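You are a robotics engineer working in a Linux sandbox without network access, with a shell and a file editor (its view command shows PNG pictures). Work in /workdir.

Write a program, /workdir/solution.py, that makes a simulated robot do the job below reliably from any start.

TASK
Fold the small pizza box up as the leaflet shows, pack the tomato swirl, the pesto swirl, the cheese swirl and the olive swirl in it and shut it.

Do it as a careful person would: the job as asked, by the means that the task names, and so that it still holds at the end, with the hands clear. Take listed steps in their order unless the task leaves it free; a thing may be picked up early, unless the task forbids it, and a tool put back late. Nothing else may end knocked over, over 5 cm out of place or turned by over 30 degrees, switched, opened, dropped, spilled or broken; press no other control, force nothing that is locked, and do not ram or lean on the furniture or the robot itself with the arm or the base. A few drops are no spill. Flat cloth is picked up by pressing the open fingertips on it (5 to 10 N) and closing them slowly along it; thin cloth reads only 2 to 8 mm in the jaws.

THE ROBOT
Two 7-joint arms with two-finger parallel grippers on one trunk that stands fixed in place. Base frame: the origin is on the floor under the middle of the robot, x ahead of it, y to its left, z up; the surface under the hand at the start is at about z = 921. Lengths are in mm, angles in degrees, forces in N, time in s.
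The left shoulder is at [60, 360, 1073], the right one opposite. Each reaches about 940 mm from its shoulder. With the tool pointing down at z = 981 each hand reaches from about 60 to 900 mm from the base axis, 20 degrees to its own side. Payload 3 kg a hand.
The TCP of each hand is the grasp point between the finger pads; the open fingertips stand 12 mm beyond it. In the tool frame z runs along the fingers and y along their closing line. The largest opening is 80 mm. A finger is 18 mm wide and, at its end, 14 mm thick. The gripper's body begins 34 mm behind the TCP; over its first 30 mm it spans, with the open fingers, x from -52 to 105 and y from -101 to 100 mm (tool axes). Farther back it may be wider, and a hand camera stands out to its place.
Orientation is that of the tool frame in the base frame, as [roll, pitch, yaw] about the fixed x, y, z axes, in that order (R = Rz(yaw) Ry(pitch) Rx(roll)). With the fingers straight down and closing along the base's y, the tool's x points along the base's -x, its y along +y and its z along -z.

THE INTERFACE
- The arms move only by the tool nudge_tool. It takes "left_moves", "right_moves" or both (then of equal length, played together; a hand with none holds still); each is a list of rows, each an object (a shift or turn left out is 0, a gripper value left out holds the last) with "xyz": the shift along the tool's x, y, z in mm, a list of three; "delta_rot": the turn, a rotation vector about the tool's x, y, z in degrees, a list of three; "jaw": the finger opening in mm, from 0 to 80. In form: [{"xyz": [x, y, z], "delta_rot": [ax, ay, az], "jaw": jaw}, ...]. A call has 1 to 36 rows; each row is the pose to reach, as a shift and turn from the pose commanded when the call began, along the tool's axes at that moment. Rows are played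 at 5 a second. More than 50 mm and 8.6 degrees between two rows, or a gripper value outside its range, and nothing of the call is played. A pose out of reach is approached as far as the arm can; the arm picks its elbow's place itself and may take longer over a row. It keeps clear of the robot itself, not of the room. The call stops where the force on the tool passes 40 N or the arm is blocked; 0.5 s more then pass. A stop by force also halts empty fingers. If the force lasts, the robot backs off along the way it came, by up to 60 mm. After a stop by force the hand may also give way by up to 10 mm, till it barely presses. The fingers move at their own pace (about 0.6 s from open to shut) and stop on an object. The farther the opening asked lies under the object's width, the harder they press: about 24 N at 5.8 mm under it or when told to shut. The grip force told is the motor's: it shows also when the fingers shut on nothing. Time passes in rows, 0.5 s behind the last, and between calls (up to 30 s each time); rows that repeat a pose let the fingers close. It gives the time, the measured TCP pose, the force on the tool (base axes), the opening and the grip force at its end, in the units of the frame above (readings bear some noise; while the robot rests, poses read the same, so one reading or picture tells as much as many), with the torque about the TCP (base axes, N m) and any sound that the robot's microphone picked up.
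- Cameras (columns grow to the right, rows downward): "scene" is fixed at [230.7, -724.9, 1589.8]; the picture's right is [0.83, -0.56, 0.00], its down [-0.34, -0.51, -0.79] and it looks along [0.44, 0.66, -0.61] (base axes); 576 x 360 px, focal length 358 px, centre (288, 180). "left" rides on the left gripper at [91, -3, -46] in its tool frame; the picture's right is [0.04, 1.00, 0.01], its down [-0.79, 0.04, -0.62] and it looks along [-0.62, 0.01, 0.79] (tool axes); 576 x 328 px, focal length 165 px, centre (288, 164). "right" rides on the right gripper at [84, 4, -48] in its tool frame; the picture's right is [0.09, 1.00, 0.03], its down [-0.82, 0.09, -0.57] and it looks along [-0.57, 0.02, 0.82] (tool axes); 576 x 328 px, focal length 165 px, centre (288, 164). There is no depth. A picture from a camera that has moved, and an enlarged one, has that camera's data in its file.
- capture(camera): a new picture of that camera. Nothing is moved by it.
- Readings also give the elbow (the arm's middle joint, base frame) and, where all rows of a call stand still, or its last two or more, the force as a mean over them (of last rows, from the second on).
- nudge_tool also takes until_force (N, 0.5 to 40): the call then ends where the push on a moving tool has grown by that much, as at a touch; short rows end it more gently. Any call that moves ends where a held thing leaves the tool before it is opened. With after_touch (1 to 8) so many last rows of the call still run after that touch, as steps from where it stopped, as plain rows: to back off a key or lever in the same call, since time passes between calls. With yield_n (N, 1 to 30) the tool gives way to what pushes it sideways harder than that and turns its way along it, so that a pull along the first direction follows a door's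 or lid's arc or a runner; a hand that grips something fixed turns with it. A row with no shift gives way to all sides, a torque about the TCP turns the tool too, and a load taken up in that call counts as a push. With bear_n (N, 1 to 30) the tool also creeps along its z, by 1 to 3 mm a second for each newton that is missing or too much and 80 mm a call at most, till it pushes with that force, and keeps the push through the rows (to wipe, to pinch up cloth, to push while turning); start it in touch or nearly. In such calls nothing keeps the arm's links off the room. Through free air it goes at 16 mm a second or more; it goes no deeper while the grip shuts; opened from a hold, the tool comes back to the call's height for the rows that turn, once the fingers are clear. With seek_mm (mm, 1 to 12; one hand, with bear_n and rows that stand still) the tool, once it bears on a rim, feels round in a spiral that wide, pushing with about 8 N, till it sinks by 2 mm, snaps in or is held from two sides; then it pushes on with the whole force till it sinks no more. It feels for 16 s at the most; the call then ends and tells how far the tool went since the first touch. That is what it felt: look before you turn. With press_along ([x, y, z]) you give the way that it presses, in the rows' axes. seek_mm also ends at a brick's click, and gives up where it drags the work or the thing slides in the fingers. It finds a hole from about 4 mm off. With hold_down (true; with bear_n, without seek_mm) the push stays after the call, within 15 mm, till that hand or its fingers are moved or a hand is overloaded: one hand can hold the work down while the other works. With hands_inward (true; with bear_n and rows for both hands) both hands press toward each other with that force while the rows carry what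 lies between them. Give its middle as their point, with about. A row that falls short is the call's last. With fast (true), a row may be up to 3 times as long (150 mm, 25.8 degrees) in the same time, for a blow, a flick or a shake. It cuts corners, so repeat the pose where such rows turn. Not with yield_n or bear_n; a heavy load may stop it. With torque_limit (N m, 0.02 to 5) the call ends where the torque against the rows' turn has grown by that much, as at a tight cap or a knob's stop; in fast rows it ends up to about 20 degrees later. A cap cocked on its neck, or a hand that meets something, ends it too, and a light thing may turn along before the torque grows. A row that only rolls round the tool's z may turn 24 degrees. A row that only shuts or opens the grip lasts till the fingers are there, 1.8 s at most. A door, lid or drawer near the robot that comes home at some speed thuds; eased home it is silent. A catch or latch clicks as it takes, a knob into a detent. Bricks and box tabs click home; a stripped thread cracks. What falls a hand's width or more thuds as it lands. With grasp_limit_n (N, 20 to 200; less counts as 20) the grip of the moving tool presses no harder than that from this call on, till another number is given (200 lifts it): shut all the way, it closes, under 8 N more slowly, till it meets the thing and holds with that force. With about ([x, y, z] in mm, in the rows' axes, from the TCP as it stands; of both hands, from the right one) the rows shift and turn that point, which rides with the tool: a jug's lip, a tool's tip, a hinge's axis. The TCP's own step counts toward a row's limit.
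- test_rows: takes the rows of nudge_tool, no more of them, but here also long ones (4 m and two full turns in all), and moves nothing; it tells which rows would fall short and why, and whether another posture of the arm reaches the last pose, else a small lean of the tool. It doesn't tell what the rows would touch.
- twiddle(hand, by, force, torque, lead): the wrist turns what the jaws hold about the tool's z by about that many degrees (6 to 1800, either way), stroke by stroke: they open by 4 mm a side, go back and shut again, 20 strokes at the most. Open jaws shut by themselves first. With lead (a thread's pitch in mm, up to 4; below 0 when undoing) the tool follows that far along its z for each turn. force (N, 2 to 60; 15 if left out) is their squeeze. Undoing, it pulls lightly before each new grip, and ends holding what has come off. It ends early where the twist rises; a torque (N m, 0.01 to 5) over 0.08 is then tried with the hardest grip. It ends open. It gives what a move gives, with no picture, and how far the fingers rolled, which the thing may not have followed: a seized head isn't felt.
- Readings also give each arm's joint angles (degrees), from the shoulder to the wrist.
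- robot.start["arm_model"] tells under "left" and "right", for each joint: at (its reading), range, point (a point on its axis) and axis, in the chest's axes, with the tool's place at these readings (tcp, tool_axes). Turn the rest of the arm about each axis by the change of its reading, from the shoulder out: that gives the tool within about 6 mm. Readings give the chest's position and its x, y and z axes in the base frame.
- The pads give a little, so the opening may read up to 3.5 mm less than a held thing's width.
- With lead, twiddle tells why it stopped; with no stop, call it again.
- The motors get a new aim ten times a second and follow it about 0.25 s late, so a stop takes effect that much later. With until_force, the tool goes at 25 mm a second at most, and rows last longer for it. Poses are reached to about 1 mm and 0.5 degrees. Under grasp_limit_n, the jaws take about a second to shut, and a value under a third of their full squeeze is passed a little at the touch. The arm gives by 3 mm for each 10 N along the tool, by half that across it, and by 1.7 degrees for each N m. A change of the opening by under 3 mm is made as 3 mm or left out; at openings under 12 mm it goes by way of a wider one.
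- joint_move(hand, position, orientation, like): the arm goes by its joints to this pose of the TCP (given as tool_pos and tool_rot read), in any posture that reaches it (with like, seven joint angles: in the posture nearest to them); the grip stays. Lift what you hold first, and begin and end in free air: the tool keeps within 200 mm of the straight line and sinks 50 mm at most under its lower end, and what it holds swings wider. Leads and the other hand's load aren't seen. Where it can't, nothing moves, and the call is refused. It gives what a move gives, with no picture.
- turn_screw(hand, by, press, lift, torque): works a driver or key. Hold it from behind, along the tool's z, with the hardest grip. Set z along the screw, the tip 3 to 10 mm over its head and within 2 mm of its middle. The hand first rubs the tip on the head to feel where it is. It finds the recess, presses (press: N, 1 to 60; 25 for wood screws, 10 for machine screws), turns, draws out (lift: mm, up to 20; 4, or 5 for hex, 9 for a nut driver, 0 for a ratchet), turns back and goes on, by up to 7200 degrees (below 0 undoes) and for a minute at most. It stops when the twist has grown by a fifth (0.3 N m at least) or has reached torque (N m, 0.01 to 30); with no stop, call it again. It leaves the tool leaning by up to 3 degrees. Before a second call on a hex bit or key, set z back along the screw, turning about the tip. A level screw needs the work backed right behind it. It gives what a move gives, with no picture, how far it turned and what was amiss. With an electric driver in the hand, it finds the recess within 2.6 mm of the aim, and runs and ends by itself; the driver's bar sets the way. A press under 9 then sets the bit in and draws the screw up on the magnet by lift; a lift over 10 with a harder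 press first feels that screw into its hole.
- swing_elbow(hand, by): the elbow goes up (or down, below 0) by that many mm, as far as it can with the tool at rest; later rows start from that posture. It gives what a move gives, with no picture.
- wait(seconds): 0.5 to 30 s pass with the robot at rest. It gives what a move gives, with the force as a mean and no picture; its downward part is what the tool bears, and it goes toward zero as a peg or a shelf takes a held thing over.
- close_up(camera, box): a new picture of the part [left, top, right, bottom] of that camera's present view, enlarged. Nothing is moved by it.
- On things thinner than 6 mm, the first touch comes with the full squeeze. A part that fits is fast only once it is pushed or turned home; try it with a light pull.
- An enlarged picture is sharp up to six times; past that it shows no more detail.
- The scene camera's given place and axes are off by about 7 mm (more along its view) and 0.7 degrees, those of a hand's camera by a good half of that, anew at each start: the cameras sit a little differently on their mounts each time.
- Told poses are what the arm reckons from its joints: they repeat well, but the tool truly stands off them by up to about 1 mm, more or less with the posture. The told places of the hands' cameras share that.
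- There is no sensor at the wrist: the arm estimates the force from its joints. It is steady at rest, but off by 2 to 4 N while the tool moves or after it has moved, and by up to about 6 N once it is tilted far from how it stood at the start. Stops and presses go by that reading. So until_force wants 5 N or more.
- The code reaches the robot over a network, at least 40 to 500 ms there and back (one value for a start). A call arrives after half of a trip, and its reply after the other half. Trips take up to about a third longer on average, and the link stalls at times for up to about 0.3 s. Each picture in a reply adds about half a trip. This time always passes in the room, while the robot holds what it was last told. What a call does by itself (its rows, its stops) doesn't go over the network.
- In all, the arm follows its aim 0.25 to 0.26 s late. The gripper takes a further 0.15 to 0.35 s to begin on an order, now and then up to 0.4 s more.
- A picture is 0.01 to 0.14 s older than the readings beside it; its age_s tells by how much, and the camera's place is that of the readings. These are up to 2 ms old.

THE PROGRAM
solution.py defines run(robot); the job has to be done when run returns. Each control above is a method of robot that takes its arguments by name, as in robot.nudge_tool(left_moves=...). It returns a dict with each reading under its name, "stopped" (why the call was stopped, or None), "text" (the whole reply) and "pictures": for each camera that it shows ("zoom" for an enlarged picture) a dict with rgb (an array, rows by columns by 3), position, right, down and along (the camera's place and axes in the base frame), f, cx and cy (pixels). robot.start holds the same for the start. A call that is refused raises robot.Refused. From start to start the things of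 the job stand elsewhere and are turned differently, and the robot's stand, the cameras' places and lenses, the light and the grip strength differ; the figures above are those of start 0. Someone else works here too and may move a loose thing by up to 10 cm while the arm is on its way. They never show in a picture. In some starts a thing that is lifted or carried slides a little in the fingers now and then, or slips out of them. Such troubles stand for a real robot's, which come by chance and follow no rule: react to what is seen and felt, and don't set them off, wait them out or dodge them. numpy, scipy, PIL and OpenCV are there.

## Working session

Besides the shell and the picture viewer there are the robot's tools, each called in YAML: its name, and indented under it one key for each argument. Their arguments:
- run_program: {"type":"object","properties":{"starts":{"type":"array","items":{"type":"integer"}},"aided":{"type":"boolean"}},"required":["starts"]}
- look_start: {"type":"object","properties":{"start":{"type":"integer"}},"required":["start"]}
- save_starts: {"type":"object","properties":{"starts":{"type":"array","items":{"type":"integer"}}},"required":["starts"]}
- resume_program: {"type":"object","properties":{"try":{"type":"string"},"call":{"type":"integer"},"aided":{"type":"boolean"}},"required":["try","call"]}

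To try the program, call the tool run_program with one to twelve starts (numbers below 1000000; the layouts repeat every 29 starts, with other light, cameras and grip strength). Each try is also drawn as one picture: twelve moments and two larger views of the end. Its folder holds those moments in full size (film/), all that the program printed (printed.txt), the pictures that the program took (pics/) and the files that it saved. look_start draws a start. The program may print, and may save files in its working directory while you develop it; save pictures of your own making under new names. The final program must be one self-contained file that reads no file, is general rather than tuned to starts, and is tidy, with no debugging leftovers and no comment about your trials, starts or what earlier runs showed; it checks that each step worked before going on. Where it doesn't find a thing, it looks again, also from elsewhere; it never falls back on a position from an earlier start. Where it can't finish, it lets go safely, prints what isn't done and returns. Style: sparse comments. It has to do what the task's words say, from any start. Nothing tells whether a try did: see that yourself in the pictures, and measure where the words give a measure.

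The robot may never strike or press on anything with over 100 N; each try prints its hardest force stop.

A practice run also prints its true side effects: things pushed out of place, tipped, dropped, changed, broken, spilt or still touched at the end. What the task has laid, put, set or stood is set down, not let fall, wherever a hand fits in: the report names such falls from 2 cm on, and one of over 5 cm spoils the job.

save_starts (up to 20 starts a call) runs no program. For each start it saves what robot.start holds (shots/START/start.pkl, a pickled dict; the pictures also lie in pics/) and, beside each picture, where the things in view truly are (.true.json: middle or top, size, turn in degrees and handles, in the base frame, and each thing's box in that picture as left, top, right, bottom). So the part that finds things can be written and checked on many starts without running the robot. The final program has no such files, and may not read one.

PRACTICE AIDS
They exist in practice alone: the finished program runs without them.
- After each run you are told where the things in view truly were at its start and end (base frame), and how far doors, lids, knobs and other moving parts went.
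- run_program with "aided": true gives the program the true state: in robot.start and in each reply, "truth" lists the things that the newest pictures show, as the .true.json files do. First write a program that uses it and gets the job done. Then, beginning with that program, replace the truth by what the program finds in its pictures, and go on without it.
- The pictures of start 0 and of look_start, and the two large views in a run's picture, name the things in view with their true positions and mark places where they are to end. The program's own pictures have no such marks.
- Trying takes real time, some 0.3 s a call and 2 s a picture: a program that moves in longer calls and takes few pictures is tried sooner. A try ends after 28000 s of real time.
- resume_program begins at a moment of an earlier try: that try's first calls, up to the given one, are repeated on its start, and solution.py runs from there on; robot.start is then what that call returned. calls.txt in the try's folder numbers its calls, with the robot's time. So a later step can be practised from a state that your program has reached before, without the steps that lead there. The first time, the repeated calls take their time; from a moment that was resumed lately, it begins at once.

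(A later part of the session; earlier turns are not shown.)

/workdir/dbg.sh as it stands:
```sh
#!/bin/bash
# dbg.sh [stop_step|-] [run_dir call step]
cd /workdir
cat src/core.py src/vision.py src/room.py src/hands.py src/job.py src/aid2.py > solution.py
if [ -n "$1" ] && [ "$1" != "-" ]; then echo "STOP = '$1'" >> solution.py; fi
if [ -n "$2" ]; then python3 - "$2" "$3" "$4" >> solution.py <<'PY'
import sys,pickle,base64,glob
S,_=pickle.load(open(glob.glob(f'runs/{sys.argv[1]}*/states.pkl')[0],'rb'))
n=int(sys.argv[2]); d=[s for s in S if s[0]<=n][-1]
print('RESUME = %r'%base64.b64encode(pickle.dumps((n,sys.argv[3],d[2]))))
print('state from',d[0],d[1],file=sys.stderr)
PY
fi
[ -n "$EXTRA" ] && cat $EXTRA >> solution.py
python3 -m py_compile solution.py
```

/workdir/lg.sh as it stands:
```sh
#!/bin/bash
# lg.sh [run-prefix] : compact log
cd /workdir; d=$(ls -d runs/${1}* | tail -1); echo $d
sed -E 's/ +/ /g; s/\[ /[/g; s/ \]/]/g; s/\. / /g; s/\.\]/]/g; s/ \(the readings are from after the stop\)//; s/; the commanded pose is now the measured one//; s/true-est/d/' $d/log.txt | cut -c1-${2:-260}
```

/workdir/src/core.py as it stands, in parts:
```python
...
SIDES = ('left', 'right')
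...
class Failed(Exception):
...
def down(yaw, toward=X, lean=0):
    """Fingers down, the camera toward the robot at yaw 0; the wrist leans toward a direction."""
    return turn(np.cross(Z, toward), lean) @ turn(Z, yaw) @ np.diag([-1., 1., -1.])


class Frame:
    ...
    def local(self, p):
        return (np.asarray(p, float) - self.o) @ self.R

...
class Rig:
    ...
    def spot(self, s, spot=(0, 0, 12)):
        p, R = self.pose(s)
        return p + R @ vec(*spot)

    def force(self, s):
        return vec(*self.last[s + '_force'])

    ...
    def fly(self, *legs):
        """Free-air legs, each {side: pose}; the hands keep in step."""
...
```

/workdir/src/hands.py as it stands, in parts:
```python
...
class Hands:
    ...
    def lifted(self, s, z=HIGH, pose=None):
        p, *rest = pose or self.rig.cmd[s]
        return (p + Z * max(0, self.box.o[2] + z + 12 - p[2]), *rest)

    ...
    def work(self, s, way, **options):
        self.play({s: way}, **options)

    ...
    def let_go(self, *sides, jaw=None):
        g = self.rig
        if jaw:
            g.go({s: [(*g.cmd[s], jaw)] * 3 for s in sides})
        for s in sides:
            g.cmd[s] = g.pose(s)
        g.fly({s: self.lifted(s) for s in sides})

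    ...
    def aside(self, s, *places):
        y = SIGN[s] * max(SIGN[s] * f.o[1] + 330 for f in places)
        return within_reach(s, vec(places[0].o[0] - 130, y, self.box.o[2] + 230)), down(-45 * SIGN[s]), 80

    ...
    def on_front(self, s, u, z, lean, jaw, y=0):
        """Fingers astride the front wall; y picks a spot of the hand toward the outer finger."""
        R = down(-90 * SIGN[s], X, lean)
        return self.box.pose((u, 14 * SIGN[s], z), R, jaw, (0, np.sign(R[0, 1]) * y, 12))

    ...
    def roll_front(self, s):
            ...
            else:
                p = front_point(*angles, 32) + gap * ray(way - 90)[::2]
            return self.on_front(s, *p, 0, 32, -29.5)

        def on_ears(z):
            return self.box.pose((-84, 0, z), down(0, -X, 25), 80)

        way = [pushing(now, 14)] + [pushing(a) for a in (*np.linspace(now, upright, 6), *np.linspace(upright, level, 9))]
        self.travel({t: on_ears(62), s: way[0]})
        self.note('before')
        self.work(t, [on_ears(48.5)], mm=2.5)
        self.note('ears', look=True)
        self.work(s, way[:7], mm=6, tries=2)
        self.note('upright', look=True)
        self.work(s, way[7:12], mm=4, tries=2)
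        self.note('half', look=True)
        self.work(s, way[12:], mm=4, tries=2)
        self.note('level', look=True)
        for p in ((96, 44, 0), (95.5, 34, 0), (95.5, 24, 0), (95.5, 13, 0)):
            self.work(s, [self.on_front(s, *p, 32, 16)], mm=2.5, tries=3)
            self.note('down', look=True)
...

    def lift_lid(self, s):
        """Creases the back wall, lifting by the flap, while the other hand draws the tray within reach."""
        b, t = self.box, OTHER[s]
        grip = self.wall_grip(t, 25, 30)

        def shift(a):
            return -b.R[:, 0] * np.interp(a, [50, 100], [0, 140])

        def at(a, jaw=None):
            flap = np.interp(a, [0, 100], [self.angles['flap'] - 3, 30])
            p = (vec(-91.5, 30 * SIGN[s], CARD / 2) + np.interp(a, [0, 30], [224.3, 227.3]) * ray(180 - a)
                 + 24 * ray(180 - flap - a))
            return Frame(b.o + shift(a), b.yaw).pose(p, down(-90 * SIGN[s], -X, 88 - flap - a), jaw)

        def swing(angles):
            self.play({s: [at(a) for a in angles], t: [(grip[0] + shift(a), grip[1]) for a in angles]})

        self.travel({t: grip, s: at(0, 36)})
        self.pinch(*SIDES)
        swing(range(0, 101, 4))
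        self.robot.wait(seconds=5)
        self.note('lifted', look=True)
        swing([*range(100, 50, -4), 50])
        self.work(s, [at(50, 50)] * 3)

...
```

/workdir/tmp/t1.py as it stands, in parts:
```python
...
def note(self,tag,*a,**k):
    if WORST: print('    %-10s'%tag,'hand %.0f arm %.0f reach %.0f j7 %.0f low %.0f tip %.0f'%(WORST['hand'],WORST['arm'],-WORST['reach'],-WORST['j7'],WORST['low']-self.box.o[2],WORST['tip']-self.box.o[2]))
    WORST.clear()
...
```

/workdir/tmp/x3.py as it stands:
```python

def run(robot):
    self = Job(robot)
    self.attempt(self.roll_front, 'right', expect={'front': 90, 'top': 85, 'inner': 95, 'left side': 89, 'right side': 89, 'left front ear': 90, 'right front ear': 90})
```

```bash
cd /workdir && ./lg.sh
```

```text
runs/063_start1
227 526 >> roll_front right front
229 532 before | l [-85.2 -0.8 62.4] F [-1 -0 2] j80.0 | r [215.8 -14.2 63.3] F [1 -2 3] j32.4
231 534 ears | l [-83.5 -0.4 54] F [1 1 12] j79.2 | r [215.6 -14.2 63.5] F [1 -2 2] j32.4 | d [0.8 -0.1 -0.2] 0.3 front 44 ls 83 lfe 86 lbe 98 rs 80 rfe 85 rbe 96
233 539 upright | l [-83.6 -0.5 53.9] F [0 1 12] j79.2 | r [116.1 -14.3 91.7] F [5 0 1] j32.2 | d [0.7 -0.2 -0.2] 0.2 front 90 top 6 inner 5 ls 83 lfe 91 lbe 99 rs 80 rfe 91 rbe 96
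235 542 half | l [-83.5 -0.5 53.9] F [1 0 12] j79.2 | r [93.9 -14.9 81.7] F [6 0 4] j32.2 | d [-0.1 -0.5 -0.2] 0.2 front 92 top 30 inner 13 ls 83 lfe 110 lbe 99 rs 80 rfe 103 rbe 98
237 544 level | l [-83.6 -0.1 53.6] F [2 2 11] j78.8 | r [82.7 -14.5 59.8] F [4 -4 10] j32.2 | d [-0.1 -0.5 -0.2] 0.2 front 92 top 42 inner 43 ls 83 lfe 107 lbe 99 rs 81 rfe 102 rbe 98
239 546 down | l [-83.9 -0 53.6] F [2 3 10] j78.8 | r [82.8 -14.5 56.3] F [6 -8 30] j32.0 | d [-0.1 -0.5 -0.2] 0.2 front 92 top 39 inner 55 ls 83 lfe 105 lbe 99 rs 82 rfe 101 rbe 98
240 ! stopped in row 5 (right hand): the force on the tool passed its limit at 43 N
242 550 down | l [-83.8 0.1 54] F [-1 0 3] j79.6 | r [79.6 -12.4 40.9] F [0 1 21] j32.8 | d [0.1 0.6 -0.2] 0.2 front 91 top 34 inner 94 ls 84 lfe 92 lbe 100 rs 83 rfe 92 rbe 101
244 552 down | l [-83.4 0.1 53.2] F [-0 1 2] j80.0 | r [81.2 -13.6 26.6] F [4 0 14] j27.2 | d [3 -0 -0.2] 0.1 front 90 top 38 inner 105 ls 85 lfe 91 lbe 98 rs 85 rfe 91 rbe 97
246 554 down | l [-83.3 0.1 53.1] F [-0 1 1] j80.0 | r [80.1 -14.2 12.4] F [4 -0 6] j32.2 | d [2.8 -0.1 -0.2] 0.1 front 90 top 41 inner 108 ls 86 lfe 90 lbe 98 rs 86 rfe 90 rbe 95
248 556 shut 9.2 31.9 | l [-83.3 0.1 53.2] F [-1 1 2] j80.0 | r [88.4 -15 13.6] F [1 0 -0] j9.2 | d [0.4 -0.1 -0.2] -0.2 front 91 top 54 inner 124 ls 87 lfe 90 lbe 98 rs 87 rfe 90 rbe 98
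249 ! stopped in row 1 (right hand): the held thing left the tool
251 558 palm 8.0 0.0 33.5 | l [-83.5 -0 53.4] F [-1 1 2] j80.0 | r [88.4 -13.8 11.8] F [2 -3 10] j8.8 | d [0.1 1.3 -0.2] -0.2 front 90 top 58 inner 121 ls 88 lfe 90 lbe 98 rs 88 rfe 90 rbe 96
253 559 palm 4.0 0.0 33.4 | l [-83.6 -0 53.5] F [-1 1 2] j80.0 | r [88.5 -13.6 11.7] F [1 -4 17] j8.8 | d [0.1 1.3 -0.2] -0.2 front 90 top 59 inner 120 ls 88 lfe 90 lbe 98 rs 88 rfe 90 rbe 95
255 561 palm 0.0 0.0 33.2 | l [-83.8 -0.1 53.6] F [-1 1 2] j80.0 | r [88.5 -13.5 11.7] F [-0 -7 27] j8.8 | d [0.1 1.3 -0.2] -0.2 front 90 top 60 inner 120 ls 88 lfe 90 lbe 98 rs 88 rfe 90 rbe 95
260 569 SEEN 0.83 [463.3 -50.3 926.2] -35.9 d [0.4 -0 -0.2] 0.2 *front 53/53 *top 28/32 *inner 73/69 *ls 82/82 *lfe 88/86 *rs 81/80 *rfe 88/84
```

```bash
cd /workdir && python3 - <<'E'
h=open('src/hands.py').read()
h=h.replace('''        self.note('before')
        self.work(t, [on_ears(48.5)], mm=2.5)
        self.note('ears', look=True)
''','''        for z in np.arange(46, 33, -2):
            self.work(t, [on_ears(z)], mm=2.5)
            self.note('ears', z, look=True)
            if self.box.local(g.spot(t))[2] < 51 or g.force(t)[2] > 28:
                break
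''')
open('src/hands.py','w').write(h)
E
EXTRA=tmp/x3.py ./dbg.sh fold_front 056_start1 227 fold_front
```

```text
state from 227 roll_front
```

resume_program:
  try: "056_start1"
  call: 227
  aided: true

```text
start 1: the program ran to its end; ended at 572 s after 41 calls; force stops 0; side effects: none; picture: runs/064_start1/film.png
truly, at the start (base frame, mm): small pizza box middle [556.0, -290.0, 927.0], turned -44.0 degrees; tomato swirl middle [664.0, 213.0, 951.0], turned -161.0 degrees; small pizza box inside top [557.0, -289.0, 929.0], turned -44.0 degrees; pesto swirl middle [732.0, 266.0, 951.0], turned 15.0 degrees; cheese swirl middle [648.0, 313.0, 951.0], turned 91.0 degrees; olive swirl middle [705.0, 378.0, 951.0], turned 15.0 degrees; small serving board middle [693.0, 294.0, 932.0], turned -153.0 degrees; small pizza box back wall middle [638.0, -206.0, 927.0], turned to -0.0 degrees (shut 90.0, open 0.0); small pizza box right side middle [636.0, -369.0, 927.0], turned to 0.0 degrees (shut 90.0, open 0.0); small pizza box right back ear middle [717.0, -285.0, 927.0], turned to 0.0 degrees (shut 90.0, open 0.0); small pizza box left side middle [475.0, -212.0, 927.0], turned to 0.0 degrees (shut 90.0, open 0.0); small pizza box left back ear middle [557.0, -129.0, 927.0], turned to 0.0 degrees (shut 90.0, open 0.0); small pizza box front wall middle [474.0, -374.0, 927.0], turned to -0.0 degrees (shut 90.0, open 0.0); small pizza box right front ear middle [554.0, -453.0, 927.0], turned to -0.0 degrees (shut 90.0, open 0.0); small pizza box lid middle [716.0, -126.0, 927.0], turned to 0.0 degrees (shut 90.0, open 0.0); pop-up socket tower middle [637.0, -544.0, 990.0], slid to 160.0 (shut 0.0, open -6.0)
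truly, at the end (base frame, mm): small pizza box middle [462.0, -54.0, 927.0], turned 55.0 degrees; tomato swirl middle [664.0, 213.0, 951.0], turned -161.0 degrees; small pizza box inside top [461.0, -53.0, 929.0], turned 55.0 degrees; pesto swirl middle [732.0, 266.0, 951.0], turned 15.0 degrees; cheese swirl middle [648.0, 313.0, 951.0], turned 91.0 degrees; olive swirl middle [705.0, 378.0, 951.0], turned 15.0 degrees; small pizza box right side middle [514.0, 20.0, 953.0], turned to 82.3 degrees (shut 90.0, open 0.0); small pizza box left side middle [410.0, -129.0, 952.0], turned to 79.6 degrees (shut 90.0, open 0.0); small pizza box left back ear middle [356.0, -57.0, 957.0], turned to 95.4 degrees (shut 90.0, open 0.0); small pizza box right back ear middle [428.0, 45.0, 956.0], turned to 97.9 degrees (shut 90.0, open 0.0); small pizza box right front ear middle [571.0, -55.0, 956.0], turned to 86.4 degrees (shut 90.0, open 0.0); small pizza box left front ear middle [501.0, -157.0, 958.0], turned to 85.1 degrees (shut 90.0, open 0.0); small pizza box inner wall middle [545.0, -111.0, 985.0], turned to 69.5 degrees (shut 90.0, open 0.0); small pizza box back wall middle [366.0, 13.0, 927.0], turned to -0.0 degrees (shut 90.0, open 0.0); small pizza box front wall middle [550.0, -115.0, 947.0], turned to 52.1 degrees (shut 90.0, open 0.0); small pizza box left lid wing middle [213.0, -5.0, 927.0], turned to 0.2 degrees (shut 90.0, open 0.0)
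truly, parts that move: small pizza box back wall turns from 90 (shut) to 0 (open) degrees: -0 at the start, -0 to 0.2 on the way, -0 at the end; small pizza box right side turns from 90 (shut) to 0 (open) degrees: 0 at the start, 0 to 88.1 on the way, 82.3 at the end; small pizza box right back ear turns from 90 (shut) to 0 (open) degrees: 0 at the start, 0 to 110 on the way, 97.9 at the end; small pizza box left side turns from 90 (shut) to 0 (open) degrees: 0 at the start, 0 to 88 on the way, 79.6 at the end; small pizza box left back ear turns from 90 (shut) to 0 (open) degrees: 0 at the start, 0 to 104.2 on the way, 95.4 at the end; small pizza box front wall turns from 90 (shut) to 0 (open) degrees: -0 at the start, -0 to 91.2 on the way, 52.1 at the end; small pizza box right front ear turns from 90 (shut) to 0 (open) degrees: -0 at the start, -0 to 102.7 on the way, 86.4 at the end; small pizza box lid turns from 90 (shut) to 0 (open) degrees: 0 at the start, 0 to 0 on the way, 0 at the end
```

```bash
cd /workdir && ./lg.sh
```

```text
runs/064_start1
227 526 >> roll_front right front
231 534 ears 46.0 | l [-83 -0.3 53.1] F [3 1 16] j78.8 | r [215.6 -14.8 63.9] F [1 -1 3] j32.4 | d [0.8 -0.1 -0.2] 0.3 front 44 ls 84 lfe 86 lbe 99 rs 80 rfe 85 rbe 97
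233 535 ears 44.0 | l [-82.8 -0.2 52.6] F [1 1 18] j78.8 | r [215.5 -14.8 63.9] F [2 -1 3] j32.4 | d [0.8 -0.1 -0.2] 0.3 front 44 ls 84 lfe 86 lbe 99 rs 80 rfe 85 rbe 97
235 536 ears 42.0 | l [-82.1 -0.2 52.1] F [1 0 22] j78.2 | r [215.4 -14.9 64] F [1 -1 3] j32.4 | d [0.7 -0.2 -0.2] 0.2 front 44 ls 84 lfe 86 lbe 100 rs 80 rfe 85 rbe 98
237 537 ears 40.0 | l [-81.1 -0.3 51.6] F [2 -0 26] j78.0 | r [215.4 -14.9 63.9] F [1 -1 3] j32.4 | d [0.7 -0.2 -0.2] 0.2 front 44 ls 85 lfe 86 lbe 101 rs 81 rfe 85 rbe 98
239 538 ears 38.0 | l [-80.7 -0.3 50.7] F [3 0 31] j77.6 | r [215.4 -14.9 64] F [1 -1 2] j32.4 | d [0.7 -0.2 -0.2] 0.2 front 44 ls 85 lfe 86 lbe 102 rs 81 rfe 85 rbe 99
241 543 upright | l [-80.4 -0.5 50.6] F [4 -0 31] j77.6 | r [116 -14.8 91.8] F [5 -1 2] j32.2 | d [0.3 -0.4 -0.2] 0.3 front 90 top 6 inner 5 ls 85 lfe 90 lbe 103 rs 82 rfe 91 rbe 100
243 546 half | l [-80.4 -0.5 50.8] F [4 1 31] j77.8 | r [94.1 -14.8 81] F [5 -2 4] j32.0 | d [-0.1 -0.2 -0.2] 0.4 front 91 top 34 inner 12 ls 85 lfe 100 lbe 103 rs 82 rfe 95 rbe 101
245 548 level | l [-80.6 -0.1 50.6] F [6 2 29] j77.4 | r [82.6 -14.7 58.3] F [3 -2 9] j32.2 | d [-0.1 -0.2 -0.2] 0.4 front 91 top 50 inner 38 ls 85 lfe 103 lbe 104 rs 82 rfe 98 rbe 101
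247 550 down | l [-80.7 0.2 50.5] F [6 3 29] j77.0 | r [81.8 -13.7 51] F [3 -1 16] j32.2 | d [-0.1 -0.2 -0.2] 0.4 front 91 top 39 inner 71 ls 85 lfe 100 lbe 104 rs 83 rfe 95 rbe 101
249 551 down | l [-80.9 0.9 49.9] F [6 4 27] j77.0 | r [79.5 -12.5 40.3] F [-1 -1 16] j32.8 | d [-0.2 -0.1 -0.2] 0.6 front 91 top 38 inner 91 ls 86 lfe 93 lbe 105 rs 84 rfe 93 rbe 101
251 553 down | l [-81.2 1.5 49.6] F [6 5 26] j76.8 | r [78.4 -13.1 28.1] F [-1 2 10] j32.8 | d [-0.5 -0.3 -0.2] 0.6 front 88 top 41 inner 100 ls 85 lfe 89 lbe 105 rs 85 rfe 89 rbe 101
253 555 down | l [-81.3 1.7 49.1] F [7 5 25] j76.8 | r [78.7 -13.2 16.9] F [-1 -0 7] j32.8 | d [-0.5 -0.3 -0.2] 0.6 front 89 top 45 inner 106 ls 86 lfe 90 lbe 106 rs 86 rfe 90 rbe 102
254 ! stopped in row 6 (right hand): the held thing left the tool
256 558 shut 11.8 3.5 | l [-80.2 1.4 50.7] F [2 -0 8] j79.8 | r [86.9 -14.1 15.6] F [-1 0 2] j11.8 | d [-0.3 -1.9 -0.2] 1.1 front 90 top 54 inner 121 ls 88 lfe 90 lbe 110 rs 88 rfe 90 rbe 104
257 ! stopped in row 4 (right hand): the held thing left the tool
259 561 palm 8.0 0.0 2.3 | l [-80.5 1.4 51.2] F [0 -0 4] j79.8 | r [87.8 -14 10.8] F [2 -2 9] j11.6 | d [0.2 -2.3 -0.2] 1.0 front 90 top 56 inner 120 ls 88 lfe 90 lbe 108 rs 88 rfe 90 rbe 103
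261 562 palm 4.0 0.0 1.8 | l [-80.7 1.4 51.2] F [-0 0 4] j79.8 | r [88 -13.9 10.6] F [-0 -5 18] j11.4 | d [0.2 -2 -0.2] 1.1 front 90 top 58 inner 119 ls 88 lfe 90 lbe 108 rs 88 rfe 90 rbe 103
263 563 palm 0.0 0.0 2.7 | l [-80.6 1 51.1] F [-0 0 3] j79.8 | r [88.3 -13.8 10.1] F [-2 -8 27] j11.6 | d [0.2 -2 -0.2] 1.1 front 90 top 64 inner 113 ls 88 lfe 90 lbe 108 rs 88 rfe 90 rbe 103
268 572 SEEN 0.82 [462.2 -53.8 926.2] -35.1 d [0.3 -0.1 -0.2] 0.4 *front 52/52 *top 33/33 *inner 70/70 *ls 83/82 *lfe 88/86 *rs 82/80 *rfe 88/85
```

```bash
cd /workdir
python3 - <<'E'
h=open('src/hands.py').read()
a=h.index("        for z in np.arange(46, 33, -2):"); b=h.index("        self.work(s, way[:7]")
h=h[:a]+'''        self.work(t, [on_ears(48, 80)] + [on_ears(48 - d / 4, 80 - d) for d in (0, 7, 14, 21) for _ in range(3)], mm=2.5)
        self.note('ears', look=True)
'''+h[b:]
h=h.replace("def on_ears(z):","def on_ears(z, jaw):").replace("down(0, -X, 25), 80)","down(0, -X, 25), jaw)").replace("on_ears(62)","on_ears(62, 80)")
open('src/hands.py','w').write(h)
E
EXTRA=tmp/x3.py ./dbg.sh fold_front 056_start1 227 fold_front
```

```text
state from 227 roll_front
```

resume_program:
  try: "056_start1"
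  call: 227
  aided: true

```text
start 1: the program ran to its end; ended at 569 s after 31 calls; force stops 0; side effects: none; picture: runs/065_start1/film.png
truly, at the start (base frame, mm): small pizza box middle [556.0, -290.0, 927.0], turned -44.0 degrees; tomato swirl middle [664.0, 213.0, 951.0], turned -161.0 degrees; small pizza box inside top [557.0, -289.0, 929.0], turned -44.0 degrees; pesto swirl middle [732.0, 266.0, 951.0], turned 15.0 degrees; cheese swirl middle [648.0, 313.0, 951.0], turned 91.0 degrees; olive swirl middle [705.0, 378.0, 951.0], turned 15.0 degrees; small serving board middle [693.0, 294.0, 932.0], turned -153.0 degrees; small pizza box back wall middle [638.0, -206.0, 927.0], turned to -0.0 degrees (shut 90.0, open 0.0); small pizza box right side middle [636.0, -369.0, 927.0], turned to 0.0 degrees (shut 90.0, open 0.0); small pizza box right back ear middle [717.0, -285.0, 927.0], turned to 0.0 degrees (shut 90.0, open 0.0); small pizza box left side middle [475.0, -212.0, 927.0], turned to 0.0 degrees (shut 90.0, open 0.0); small pizza box left back ear middle [557.0, -129.0, 927.0], turned to 0.0 degrees (shut 90.0, open 0.0); small pizza box front wall middle [474.0, -374.0, 927.0], turned to -0.0 degrees (shut 90.0, open 0.0); small pizza box right front ear middle [554.0, -453.0, 927.0], turned to -0.0 degrees (shut 90.0, open 0.0); small pizza box lid middle [716.0, -126.0, 927.0], turned to 0.0 degrees (shut 90.0, open 0.0); pop-up socket tower middle [637.0, -544.0, 990.0], slid to 160.0 (shut 0.0, open -6.0)
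truly, at the end (base frame, mm): small pizza box middle [463.0, -53.0, 927.0], turned 54.0 degrees; tomato swirl middle [664.0, 213.0, 951.0], turned -161.0 degrees; small pizza box inside top [462.0, -52.0, 929.0], turned 54.0 degrees; pesto swirl middle [732.0, 266.0, 951.0], turned 15.0 degrees; cheese swirl middle [648.0, 313.0, 951.0], turned 91.0 degrees; olive swirl middle [705.0, 378.0, 951.0], turned 15.0 degrees; small pizza box right side middle [513.0, 16.0, 953.0], turned to 91.4 degrees (shut 90.0, open 0.0); small pizza box left side middle [413.0, -123.0, 953.0], turned to 91.4 degrees (shut 90.0, open 0.0); small pizza box right back ear middle [428.0, 43.0, 952.0], turned to 97.8 degrees (shut 90.0, open 0.0); small pizza box left back ear middle [360.0, -50.0, 952.0], turned to 95.5 degrees (shut 90.0, open 0.0); small pizza box wall top middle [535.0, -105.0, 979.0], turned to 70.0 degrees (shut 90.0, open 0.0); small pizza box inner wall middle [531.0, -102.0, 955.0], turned to 106.7 degrees (shut 90.0, open 0.0); small pizza box front wall middle [537.0, -107.0, 953.0], turned to 89.7 degrees (shut 90.0, open 0.0); small pizza box back wall middle [368.0, 15.0, 927.0], turned to 0.0 degrees (shut 90.0, open 0.0); small pizza box right lid wing middle [334.0, 166.0, 927.0], turned to 0.1 degrees (shut 90.0, open 0.0); small pizza box left lid wing middle [215.0, 0.0, 927.0], turned to 0.2 degrees (shut 90.0, open 0.0)
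truly, parts that move: small pizza box back wall turns from 90 (shut) to 0 (open) degrees: -0 at the start, -0 to 0.2 on the way, 0 at the end; small pizza box right side turns from 90 (shut) to 0 (open) degrees: 0 at the start, 0 to 92 on the way, 91.4 at the end; small pizza box right back ear turns from 90 (shut) to 0 (open) degrees: 0 at the start, 0 to 101.2 on the way, 97.8 at the end; small pizza box left side turns from 90 (shut) to 0 (open) degrees: 0 at the start, 0 to 91.7 on the way, 91.4 at the end; small pizza box left back ear turns from 90 (shut) to 0 (open) degrees: 0 at the start, 0 to 99.3 on the way, 95.5 at the end; small pizza box front wall turns from 90 (shut) to 0 (open) degrees: -0 at the start, -0 to 90.5 on the way, 89.7 at the end; small pizza box right front ear turns from 90 (shut) to 0 (open) degrees: -0 at the start, -0 to 90 on the way, 89.6 at the end; small pizza box lid turns from 90 (shut) to 0 (open) degrees: 0 at the start, 0 to 0 on the way, -0 at the end
```

```bash
cd /workdir && ./lg.sh
```

```text
runs/065_start1
227 526 >> roll_front right front
231 536 ears | l [-84 -0.3 46.8] F [-0 1 10] j59.2 | r [215.7 -14.1 63.5] F [1 -2 3] j32.4 | d [0.4 -0.9 -0.2] 0.3 front 44 ls 92 lbe 99 rs 91 rfe 88 rbe 97
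233 542 upright | l [-84.2 -0.4 46.7] F [-1 1 10] j59.0 | r [116.1 -14.1 91] F [3 -0 4] j32.2 | d [0.3 -1 -0.2] 0.2 front 90 top 6 inner 5 ls 92 lfe 90 lbe 99 rs 91 rfe 90 rbe 97
235 544 half | l [-84.2 -0.5 46.6] F [-1 1 10] j59.2 | r [93.4 -14.7 81.2] F [5 -2 3] j32.0 | d [-1.2 -1.3 -0.2] 0.1 front 90 top 33 inner 13 ls 92 lfe 90 lbe 101 rs 92 rfe 90 rbe 99
237 546 level | l [-84.2 -0.5 46.6] F [-1 1 9] j59.2 | r [81.8 -14.6 57.9] F [3 -2 6] j32.4 | d [-1.4 -1.2 -0.2] 0.2 front 90 top 70 inner 16 ls 92 lfe 90 lbe 101 rs 92 rfe 90 rbe 99
239 548 down | l [-84.3 -0.4 46.8] F [-0 1 9] j59.4 | r [80.5 -13.6 46.9] F [1 -1 8] j32.4 | d [-1.4 -1.2 -0.2] 0.2 front 90 top 84 inner 28 ls 92 lfe 90 lbe 101 rs 92 rfe 90 rbe 99
241 550 down | l [-84.3 -0.4 46.7] F [-0 1 9] j59.2 | r [79.5 -13.6 36.8] F [0 2 7] j32.6 | d [-1.4 -1.2 -0.2] 0.2 front 90 top 98 inner 30 ls 92 lfe 90 lbe 101 rs 92 rfe 90 rbe 99
243 551 down | l [-84.3 -0.4 46.7] F [-1 1 9] j59.2 | r [78.9 -14.1 25.8] F [-1 -1 7] j32.8 | d [-1.4 -1.2 -0.2] 0.2 front 90 top 99 inner 44 ls 92 lfe 90 lbe 101 rs 92 rfe 90 rbe 99
245 553 down | l [-84.4 -0.4 46.7] F [-1 1 9] j59.2 | r [79.1 -13.9 14.4] F [-1 -0 4] j32.8 | d [-1.4 -1.2 -0.2] 0.2 front 90 top 98 inner 54 ls 92 lfe 90 lbe 101 rs 92 rfe 90 rbe 99
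247 556 shut 13.2 15.9 | l [-83.8 -0.6 46.8] F [1 -0 8] j58.8 | r [87.4 -14.2 16.2] F [0 1 3] j13.2 | d [0.6 -1.5 -0.2] 0.3 front 89 top 72 inner 102 ls 92 lfe 90 lbe 99 rs 92 rfe 90 rbe 97
249 557 palm 8.0 0.0 14.8 | l [-84.2 -0.8 46.9] F [1 -0 8] j58.8 | r [87.6 -14.1 15.5] F [-2 -3 18] j13.0 | d [0.6 -1.5 -0.2] 0.3 front 89 top 71 inner 103 ls 92 lfe 90 lbe 98 rs 91 rfe 90 rbe 96
251 559 palm 4.0 0.0 14.6 | l [-84.3 -0.8 46.9] F [0 0 8] j58.8 | r [87.7 -13.5 12.7] F [-3 -3 23] j12.8 | d [0.6 -1.5 -0.2] 0.3 front 90 top 71 inner 104 ls 92 lfe 90 lbe 98 rs 91 rfe 90 rbe 96
253 560 palm 0.0 0.0 5.4 | l [-84.2 -0.7 47] F [-0 0 8] j59.2 | r [88.4 -12.9 9.5] F [-4 -9 24] j11.6 | d [1 -1.4 -0.2] 0.2 front 90 top 70 inner 107 ls 92 lfe 90 lbe 98 rs 92 rfe 90 rbe 96
258 569 SEEN 0.83 [462.9 -53 926.2] -36.1 d [0.2 -0.1 -0.2] 0.1 *front 90/90 *top 32/70 *inner 101/107 *ls 91/91 *lfe 88/90 *rs 93/91 *rfe 88/90
```

```bash
cd /workdir
python3 - <<'E'
h=open('src/hands.py').read()
a=h.index("        self.note('ears', look=True)"); b=h.index("    def lift_lid(")
h=h[:a]+'''        self.work(s, way + [self.on_front(s, 95.5, z, 0, 32, 16) for z in range(44, 12, -3)], mm=5, tries=2)
        self.note('down', look=True)
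        self.work(s, [self.on_front(s, 94, 15, 0, 9.7, 11)] + [self.on_front(s, 88.2, 16, 0, None)] * 5, tries=2)
        self.note('shut', g.last[s + '_gripper_force'], look=True)
        if g.last[s + '_opening'] > 16:
            raise Failed('the inner wall did not go down')
        for z in (20, 12, 8, 5, 2):
            self.work(s, [self.on_front(s, 88.2, z, 0, None)] * 2, mm=2)
            self.note('palm', z, g.clicks, g.last[s + '_gripper_force'], look=True)
        self.work(s, [self.on_front(s, 88.2, 12, 0, None)] + [self.on_front(s, 88.2, 12, 0, 64)] * 4)
        self.let_go(*SIDES)

'''+h[b:]
open('src/hands.py','w').write(h)
E
EXTRA=tmp/x3.py ./dbg.sh fold_front 056_start1 227 fold_front
```

```text
state from 227 roll_front
```

resume_program:
  try: "056_start1"
  call: 227
  aided: true

```text
start 1: the program ran to its end; ended at 566 s after 23 calls; force stops 0; side effects: none; picture: runs/066_start1/film.png
truly, at the start (base frame, mm): small pizza box middle [556.0, -290.0, 927.0], turned -44.0 degrees; tomato swirl middle [664.0, 213.0, 951.0], turned -161.0 degrees; small pizza box inside top [557.0, -289.0, 929.0], turned -44.0 degrees; pesto swirl middle [732.0, 266.0, 951.0], turned 15.0 degrees; cheese swirl middle [648.0, 313.0, 951.0], turned 91.0 degrees; olive swirl middle [705.0, 378.0, 951.0], turned 15.0 degrees; small serving board middle [693.0, 294.0, 932.0], turned -153.0 degrees; small pizza box back wall middle [638.0, -206.0, 927.0], turned to -0.0 degrees (shut 90.0, open 0.0); small pizza box right side middle [636.0, -369.0, 927.0], turned to 0.0 degrees (shut 90.0, open 0.0); small pizza box right back ear middle [717.0, -285.0, 927.0], turned to 0.0 degrees (shut 90.0, open 0.0); small pizza box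 left side middle [475.0, -212.0, 927.0], turned to 0.0 degrees (shut 90.0, open 0.0); small pizza box left back ear middle [557.0, -129.0, 927.0], turned to 0.0 degrees (shut 90.0, open 0.0); small pizza box front wall middle [474.0, -374.0, 927.0], turned to -0.0 degrees (shut 90.0, open 0.0); small pizza box right front ear middle [554.0, -453.0, 927.0], turned to -0.0 degrees (shut 90.0, open 0.0); small pizza box lid middle [716.0, -126.0, 927.0], turned to 0.0 degrees (shut 90.0, open 0.0); pop-up socket tower middle [637.0, -544.0, 990.0], slid to 160.0 (shut 0.0, open -6.0)
truly, at the end (base frame, mm): small pizza box middle [465.0, -55.0, 927.0], turned 54.0 degrees; tomato swirl middle [664.0, 213.0, 951.0], turned -161.0 degrees; small pizza box inside top [463.0, -54.0, 929.0], turned 54.0 degrees; pesto swirl middle [732.0, 266.0, 951.0], turned 15.0 degrees; cheese swirl middle [648.0, 313.0, 951.0], turned 91.0 degrees; olive swirl middle [705.0, 378.0, 951.0], turned 15.0 degrees; small pizza box right side middle [517.0, 18.0, 953.0], turned to 82.7 degrees (shut 90.0, open 0.0); small pizza box left side middle [412.0, -127.0, 953.0], turned to 83.1 degrees (shut 90.0, open 0.0); small pizza box right back ear middle [432.0, 45.0, 956.0], turned to 97.1 degrees (shut 90.0, open 0.0); small pizza box left back ear middle [360.0, -54.0, 956.0], turned to 95.4 degrees (shut 90.0, open 0.0); small pizza box right front ear middle [573.0, -58.0, 956.0], turned to 86.3 degrees (shut 90.0, open 0.0); small pizza box left front ear middle [503.0, -157.0, 956.0], turned to 85.2 degrees (shut 90.0, open 0.0); small pizza box inner wall middle [544.0, -112.0, 981.0], turned to 61.6 degrees (shut 90.0, open 0.0); small pizza box back wall middle [370.0, 14.0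, 927.0], turned to -0.0 degrees (shut 90.0, open 0.0); small pizza box front wall middle [552.0, -118.0, 947.0], turned to 51.8 degrees (shut 90.0, open 0.0); small pizza box right lid wing middle [336.0, 164.0, 927.0], turned to 0.1 degrees (shut 90.0, open 0.0)
truly, parts that move: small pizza box back wall turns from 90 (shut) to 0 (open) degrees: -0 at the start, -0 to 1 on the way, -0 at the end; small pizza box right side turns from 90 (shut) to 0 (open) degrees: 0 at the start, 0 to 92 on the way, 82.7 at the end; small pizza box right back ear turns from 90 (shut) to 0 (open) degrees: 0 at the start, 0 to 106.5 on the way, 97.1 at the end; small pizza box left side turns from 90 (shut) to 0 (open) degrees: 0 at the start, 0 to 92 on the way, 83.1 at the end; small pizza box left back ear turns from 90 (shut) to 0 (open) degrees: 0 at the start, 0 to 103.9 on the way, 95.4 at the end; small pizza box front wall turns from 90 (shut) to 0 (open) degrees: -0 at the start, -0 to 90.5 on the way, 51.8 at the end; small pizza box right front ear turns from 90 (shut) to 0 (open) degrees: -0 at the start, -0 to 90 on the way, 86.3 at the end; small pizza box lid turns from 90 (shut) to 0 (open) degrees: 0 at the start, 0 to 0 on the way, -0 at the end
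```

```bash
cd /workdir && ./lg.sh
```

```text
runs/066_start1
227 526 >> roll_front right front
233 548 down | l [-83.8 -0.1 46.1] F [-0 -1 8] j58.4 | r [78.5 -14 15.8] F [-2 1 6] j32.8 | d [-4.8 -1.2 -0.2] -0.0 front 90 top 98 inner 57 ls 92 lfe 90 lbe 106 rs 92 rfe 90 rbe 104
235 551 shut 3.5 | l [-83.6 -0.1 46.5] F [0 0 8] j58.4 | r [88 -13.8 16.9] F [0 1 6] j10.4 | d [-0.2 -1.1 -0.2] 0.1 front 90 top 70 inner 109 ls 92 lfe 90 lbe 100 rs 92 rfe 90 rbe 97
237 552 palm 20.0 0.0 3.0 | l [-83.7 -0.2 46.5] F [-0 0 8] j58.4 | r [88.2 -14.8 20] F [1 1 2] j10.4 | d [0.4 -1.6 -0.2] -0.0 tilt 1 front 90 top 70 inner 109 ls 92 lfe 90 lbe 100 rs 92 rfe 90 rbe 98
239 554 palm 12.0 0.0 3.9 | l [-83.7 -0.3 46.4] F [0 0 8] j58.2 | r [88.4 -14.2 14.5] F [2 -0 7] j10.4 | d [0.4 -1.6 -0.2] -0.0 front 90 top 70 inner 109 ls 92 lfe 90 lbe 99 rs 92 rfe 90 rbe 97
241 555 palm 8.0 0.0 4.4 | l [-83.7 -0.2 46.3] F [0 0 8] j58.2 | r [88.6 -14.1 11] F [3 -0 7] j10.6 | d [0.4 -1.6 -0.2] -0.0 front 90 top 70 inner 109 ls 92 lfe 90 lbe 99 rs 92 rfe 90 rbe 96
243 556 palm 5.0 0.0 3.3 | l [-83.8 -0.3 46.4] F [0 0 8] j58.2 | r [88.7 -13.9 9.4] F [2 -2 9] j10.6 | d [0.9 -1.5 -0.2] 0.1 front 90 top 70 inner 109 ls 92 lfe 90 lbe 99 rs 92 rfe 90 rbe 96
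245 558 palm 2.0 0.0 4.2 | l [-83.8 -0.3 46.4] F [0 0 7] j58.2 | r [88.7 -13.6 9.3] F [1 -4 16] j10.6 | d [0.9 -1.5 -0.2] 0.1 front 90 top 70 inner 109 ls 92 lfe 90 lbe 99 rs 92 rfe 90 rbe 96
250 566 SEEN 0.84 [464.6 -54.5 926.2] -36.0 d [0.3 0 -0.2] 0.3 *front 51/52 *top 54/50 *inner 60/62 *ls 83/83 *lfe 88/86 *rs 85/83 *rfe 88/85
```

```bash
cd /workdir && for r in 034 035; do cut -c1-300 runs/${r}_start26/printed.txt | sed -E 's/ +/ /g' | tail -12; done
```

```text
[]
 z52 0.0 | l [-58. 86. 33.3] F [0.4 1.6 0. ] | r [ 86. -13.4 56.1] F [-1.2 -2.3 9.3]
## z52 277.6 [493.0, -89.0, 919.0] 57.0 fwl 90 iwl 108 lber 79 lse 88 rber 79 rse 89 wtp 70
[]
 z50 0.0 | l [-58. 86. 33.4] F [ 1. 1.6 -0.2] | r [ 86.1 -13.4 56. ] F [-2. -3.4 13.2]
## z50 278.6 [493.0, -89.0, 919.0] 57.0 fwl 90 iwl 108 lber 79 lse 88 rber 79 rse 89 wtp 70
[]
 up 0.0 | l [-57.9 86. 33.3] F [-0.2 1.3 0.4] | r [ 85.6 -13.6 64.7] F [ 0.3 -1.2 -2. ]
## up 284.7 [493.0, -89.0, 919.0] 57.0 fwl 90 iwl 108 lber 79 lse 88 rber 79 rse 89 wtp 70
[]
## 287.8 [493.0, -89.0, 919.0] 57.0 fwl 90 iwl 108 lber 79 lse 88 rber 79 rse 89 wtp 70
## 287.8 [493.0, -89.0, 919.0] 57.0 fwl 90 iwl 108 lber 79 lse 88 rber 79 rse 89 wtp 70
 c 13.0 | l [-11.4 277.7 151.3] F [-0.1 2.2 0.3] | r [ 88.4 -13.8 14.2] F [ 0.7 -1.1 -0.3]
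## c 312.1 [493.0, -89.0, 919.0] 57.0 fwl 90 iwl 103 lber 79 lfer 90 lse 89 rber 79 rse 89 wtp 76
[]
 open 49.9 | l [-11.4 277.7 151.2] F [-0.3 1.7 0.2] | r [ 88.1 -14.3 13.9] F [-0.1 -0.6 -0.7]
## open 313.7 [493.0, -89.0, 919.0] 57.0 fwl 90 iwl 103 lber 79 lfer 90 lse 89 rber 79 rse 89 wtp 76
[]
 d 13.0 | l [-11.5 277.6 151.2] F [-0.2 1.2 0.2] | r [ 87.5 -13.2 30.8] F [ 2.2 -1.2 4.6] heard: click, click
## d 317.8 [492.0, -87.0, 919.0] 57.0 fwl 90 iwl 101 lber 79 lfer 90 lse 89 rber 79 rse 89 wtp 80
['heard: click, click']
 open 50.2 | l [-11.4 277.7 151.2] F [-0.2 1.6 0.1] | r [ 86.7 -12.8 31.6] F [ 1.2 -0.8 -1. ]
## open 324.3 [492.0, -87.0, 919.0] 57.0 fwl 90 iwl 100 lber 79 lfer 90 lse 89 rber 79 rse 89 wtp 79
[]
```

```bash
cd /workdir && for r in 032 033 034 035; do echo $r; grep -v '^\[' runs/${r}_start26/printed.txt | cut -c1-300 | sed -E 's/ +/ /g; s/lber 79//; s/rber 79//; s/\| l \[[^]]*\] F \[[^]]*\]//; s/## [0-9.]+ \[[^]]*\]/ ##/' | paste - - | head -9| cut -c1-150; done; cat src/e17.py src/e18.py | cut -c1-200 | head -30
```

```text
032
 ## 56.0 lber 80 lfer 79 lse 79  rfer 80 rse 78	 pinch 2.9  | r [182. -14.1 11.3] F [ 0. 0. -1.2]
 bite  | r [170.7 -15.2 9.8] F [ 7.2 -1. -1.3]	## bite 235.2 [491.0, -88.0, 926.0] 56.0 4 bwl -2 fwl 2 lber 80 lfer 79  rfer 80 rse 86
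 bite  | r [170.8 -15.2 10.1] F [ 7.2 -1. -0.8]	## bite 236.7 [492.0, -88.0, 919.0] 56.0 fwl 3 lber 80 lfer 79  rfer 80 rse 90
 lifted  | r [ 69.9 -13.5 101.7] F [ 3.4 -0.6 -0.4]	## lifted 241.9 [492.0, -89.0, 919.0] 56.0 fwl 84 iwl 6 lber 80 lfer 88 lse 76  rfer 89 rse 89 wtp
 rest  | r [217.6 -13.7 63.2] F [-0.1 -0.9 0.2]	## rest 249.1 [494.0, -89.0, 919.0] 57.0 fwl 44 lber 80 lfer 82  rfer 86 rse 89
 level  | r [ 77.3 -13. 44.2] F [-1.6 -3. 5.4]	## level 256.7 [493.0, -89.0, 919.0] 57.0 fwl 89 iwl 13  lfer 105 lse 87  rfer 90 rse 89 wtp 79
 down 39.5  | r [ 75.6 -12.9 40.4] F [ 2.2 -1.9 10.7]	## down 258.8 [493.0, -89.0, 919.0] 57.0 fwl 90 iwl 19  lfer 102 lse 92  rfer 90 rse 89 wtp 88
 down 32.2  | r [ 77. -12.9 25.3] F [ 1.2 -1.6 5.5]	## down 260.8 [493.0, -89.0, 919.0] 57.0 fwl 90 iwl 44  lfer 91 lse 90  rfer 90 rse 90 wtp 97
 down 22.6  | r [ 82.4 -12.9 18.7] F [-1.4 -2.1 7.3]	## down 263.4 [493.0, -89.0, 919.0] 57.0 fwl 90 iwl 62  lfer 90 lse 90  rfer 90 rse 90 wtp 96
033
 ## 57.0 fwl 90 iwl 44  lfer 91 lse 90  rfer 90 rse 90 wtp 97	 deep 29.1 1.3  | r [ 81. -14.4 12.8] F [0.3 1. 4.2]
## deep 263.3 [494.0, -89.0, 919.0] 57.0 fwl 90 iwl 59  lfer 90 lse 90  rfer 90 rse 90 wtp 97	 a 9.9 29.1  | r [ 86.6 -16.3 13.7] F [ 6.4 -4.1 4.1]
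## a 265.2 [491.0, -88.0, 919.0] 56.0 fwl 90 iwl 110  lfer 90 lse 89  rfer 90 rse 90 wtp 70	 b 9.4 28.5  | r [ 86.8 -16. 13.7] F [ 4.4 -2.9 1.7]
## b 266.7 [491.0, -88.0, 919.0] 56.0 fwl 90 iwl 110  lfer 90 lse 89  rfer 90 rse 90 wtp 70	 c 9.1 28.3  | r [ 88.2 -15.3 13.9] F [2. 0.7 2.4]
## c 268.2 [493.0, -89.0, 919.0] 57.0 fwl 90 iwl 111  lfer 90 lse 88  rfer 90 rse 89 wtp 69	 d 9.6 29.4  | r [ 87.9 -15.2 14. ] F [-0.4 0. -0.1]
## d 269.6 [493.0, -89.0, 920.0] 57.0 fwl 90 iwl 111  lfer 90 lse 88  rfer 90 rse 89 wtp 69	 open 59.5 0.1  | r [ 88.2 -15.5 13.5] F [ 1. -0.6 0.2]
## open 271.2 [493.0, -89.0, 919.0] 57.0 fwl 90 iwl 109  lfer 90 lse 88  rfer 90 rse 89 wtp 70	
034
 ## 57.0 fwl 90 iwl 109  lse 88  rse 89 wtp 70	 z54 0.0  | r [ 86. -13.4 56.2] F [-0.7 -1.7 6.8]
## z54 276.6 [493.0, -89.0, 919.0] 57.0 fwl 90 iwl 108  lse 88  rse 89 wtp 70	 z52 0.0  | r [ 86. -13.4 56.1] F [-1.2 -2.3 9.3]
## z52 277.6 [493.0, -89.0, 919.0] 57.0 fwl 90 iwl 108  lse 88  rse 89 wtp 70	 z50 0.0  | r [ 86.1 -13.4 56. ] F [-2. -3.4 13.2]
## z50 278.6 [493.0, -89.0, 919.0] 57.0 fwl 90 iwl 108  lse 88  rse 89 wtp 70	 up 0.0  | r [ 85.6 -13.6 64.7] F [ 0.3 -1.2 -2. ]
## up 284.7 [493.0, -89.0, 919.0] 57.0 fwl 90 iwl 108  lse 88  rse 89 wtp 70	 ## 57.0 fwl 90 iwl 108  lse 88  rse 89 wtp 70
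 ## 57.0 fwl 90 iwl 108  lse 88  rse 89 wtp 70	
035
 ## 57.0 fwl 90 iwl 108  lfer 90 lse 88  rse 89 wtp 70	 a 9.1  | r [ 88.3 -13.3 14.1] F [ 0.5 -1. -1.7]
## a 309.1 [494.0, -89.0, 919.0] 57.0 fwl 90 iwl 108  lfer 90 lse 88  rse 88 wtp 72	 b 9.9  | r [ 88.2 -13.7 15.9] F [ 1.5 -1.7 1.3]
## b 310.3 [493.0, -89.0, 920.0] 57.0 1 fwl 90 iwl 105  lfer 90 lse 89  rse 89 wtp 76	 c 13.0  | r [ 88.4 -13.8 14.2] F [ 0.7 -1.1 -0.3]
## c 312.1 [493.0, -89.0, 919.0] 57.0 fwl 90 iwl 103  lfer 90 lse 89  rse 89 wtp 76	 open 49.9  | r [ 88.1 -14.3 13.9] F [-0.1 -0.6 -0.7]
## open 313.7 [493.0, -89.0, 919.0] 57.0 fwl 90 iwl 103  lfer 90 lse 89  rse 89 wtp 76	 d 13.0  | r [ 87.5 -13.2 30.8] F [ 2.2 -1.2 4.6] heard: click,
## d 317.8 [492.0, -87.0, 919.0] 57.0 fwl 90 iwl 101  lfer 90 lse 89  rse 89 wtp 80	 open 50.2  | r [ 86.7 -12.8 31.6] F [ 1.2 -0.8 -1. ]
## open 324.3 [492.0, -87.0, 919.0] 57.0 fwl 90 iwl 100  lfer 90 lse 89  rse 89 wtp 79	

def run(robot):
    f=Folder(robot); g=f.rig; f.flat=False
    f.locate(); b=f.box; s='right'; yaw=90; outer=np.sign((X @ down(yaw))[1])
    def at(u,z,lean,jaw): return b.pose((u,-14,z),down(yaw,X,lean),jaw)
    def say(t): f.note(t,g.last[s+'_opening'],look=True); print([l for l in g.last['text'].split('\n') if not l.startswith(('left', 'right', 'chest','time'))])
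    def look():
        f.travel({s:b.pose((70,-40,70),down(0),60),'left':b.pose((0,260,150),down(0),60)})
        c=robot.capture(camera=s)['pictures'][s]; u=pix(c,b.world((83,-47,3)))
        robot.close_up(camera=s,box=[int(u[0]-60),int(u[1]-34),int(u[0]+60),int(u[1]+34)])
    look()
    f.travel({s:at(88,14,0,50)})
    f.work(s,[at(88,14,0,0)]*4); say('a')
    f.work(s,[at(88,14,-6,0)]*2); say('b')
    f.work(s,[at(88,14,-6,13)]*2); say('c')
    f.work(s,[at(88,14,0,50)]*4); say('open')
    f.work(s,[at(88,32,0,50)]*2+[at(88,32,0,0)]*4)
    f.work(s,[at(88,30,-7,0),at(88,28,-14,0)]); say('d')
    robot.wait(seconds=3)
    f.work(s,[at(88,28,-14,50)]*4); say('open')
    look()

def run(robot):
    f=Folder(robot); g=f.rig; f.flat=False
    f.locate()
    f.carry('left',between(f.box,Frame((620,-140,f.box.o[2]),-33))); f.locate('carried')
    for s in SIDES:
        k=SIGN[s]
        f.pry(s,f.presser((-215,-42*k),-Y*k,18),vec(-252,82.2*k,0),Y*k,42.3,-15*k)
        f.let_go(*SIDES); f.locate('pried')
```

```bash
cd /workdir && python3 - <<'E'
h=open('src/hands.py').read()
a=h.index("        self.work(s, [self.on_front(s, 94, 15, 0, 9.7, 11)]"); b=h.index("    def lift_lid(")
h=h[:a]+'''        self.work(s, [self.on_front(s, 94, 15, 0, 8.3, 11)] + [self.on_front(s, 88.2, 16, 0, None)] * 5, tries=2)
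        self.note('shut', g.last[s + '_gripper_force'], look=True)
        if g.last[s + '_opening'] > 16:
            raise Failed('the inner wall did not go down')
        for z in (8, 4, 1):
            self.work(s, [self.on_front(s, 88.2, z, 0, None)] * 2, mm=2)
            self.note('palm', z, g.clicks, g.last[s + '_gripper_force'], look=True)
        g.fly({t: self.lifted(t)}, {t: self.aside(t, self.box)})
        for z, lean, jaw in ((12, 0, None), (12, 0, 0), (11, -7, None), (11, -7, 14), (11, 0, None), (6, 0, None), (2, 0, None)):
            self.work(s, [self.on_front(s, 88.2, z, lean, jaw)] * 3, mm=2, deg=3)
            self.note('more', z, lean, g.clicks, g.last[s + '_gripper_force'], look=True)
        self.work(s, [self.on_front(s, 88.2, 12, 0, None)] + [self.on_front(s, 88.2, 12, 0, 64)] * 4)
        self.let_go(*SIDES)

'''+h[b:]
open('src/hands.py','w').write(h)
E
EXTRA=tmp/x3.py ./dbg.sh fold_front 056_start1 227 fold_front
```

```text
state from 227 roll_front
```

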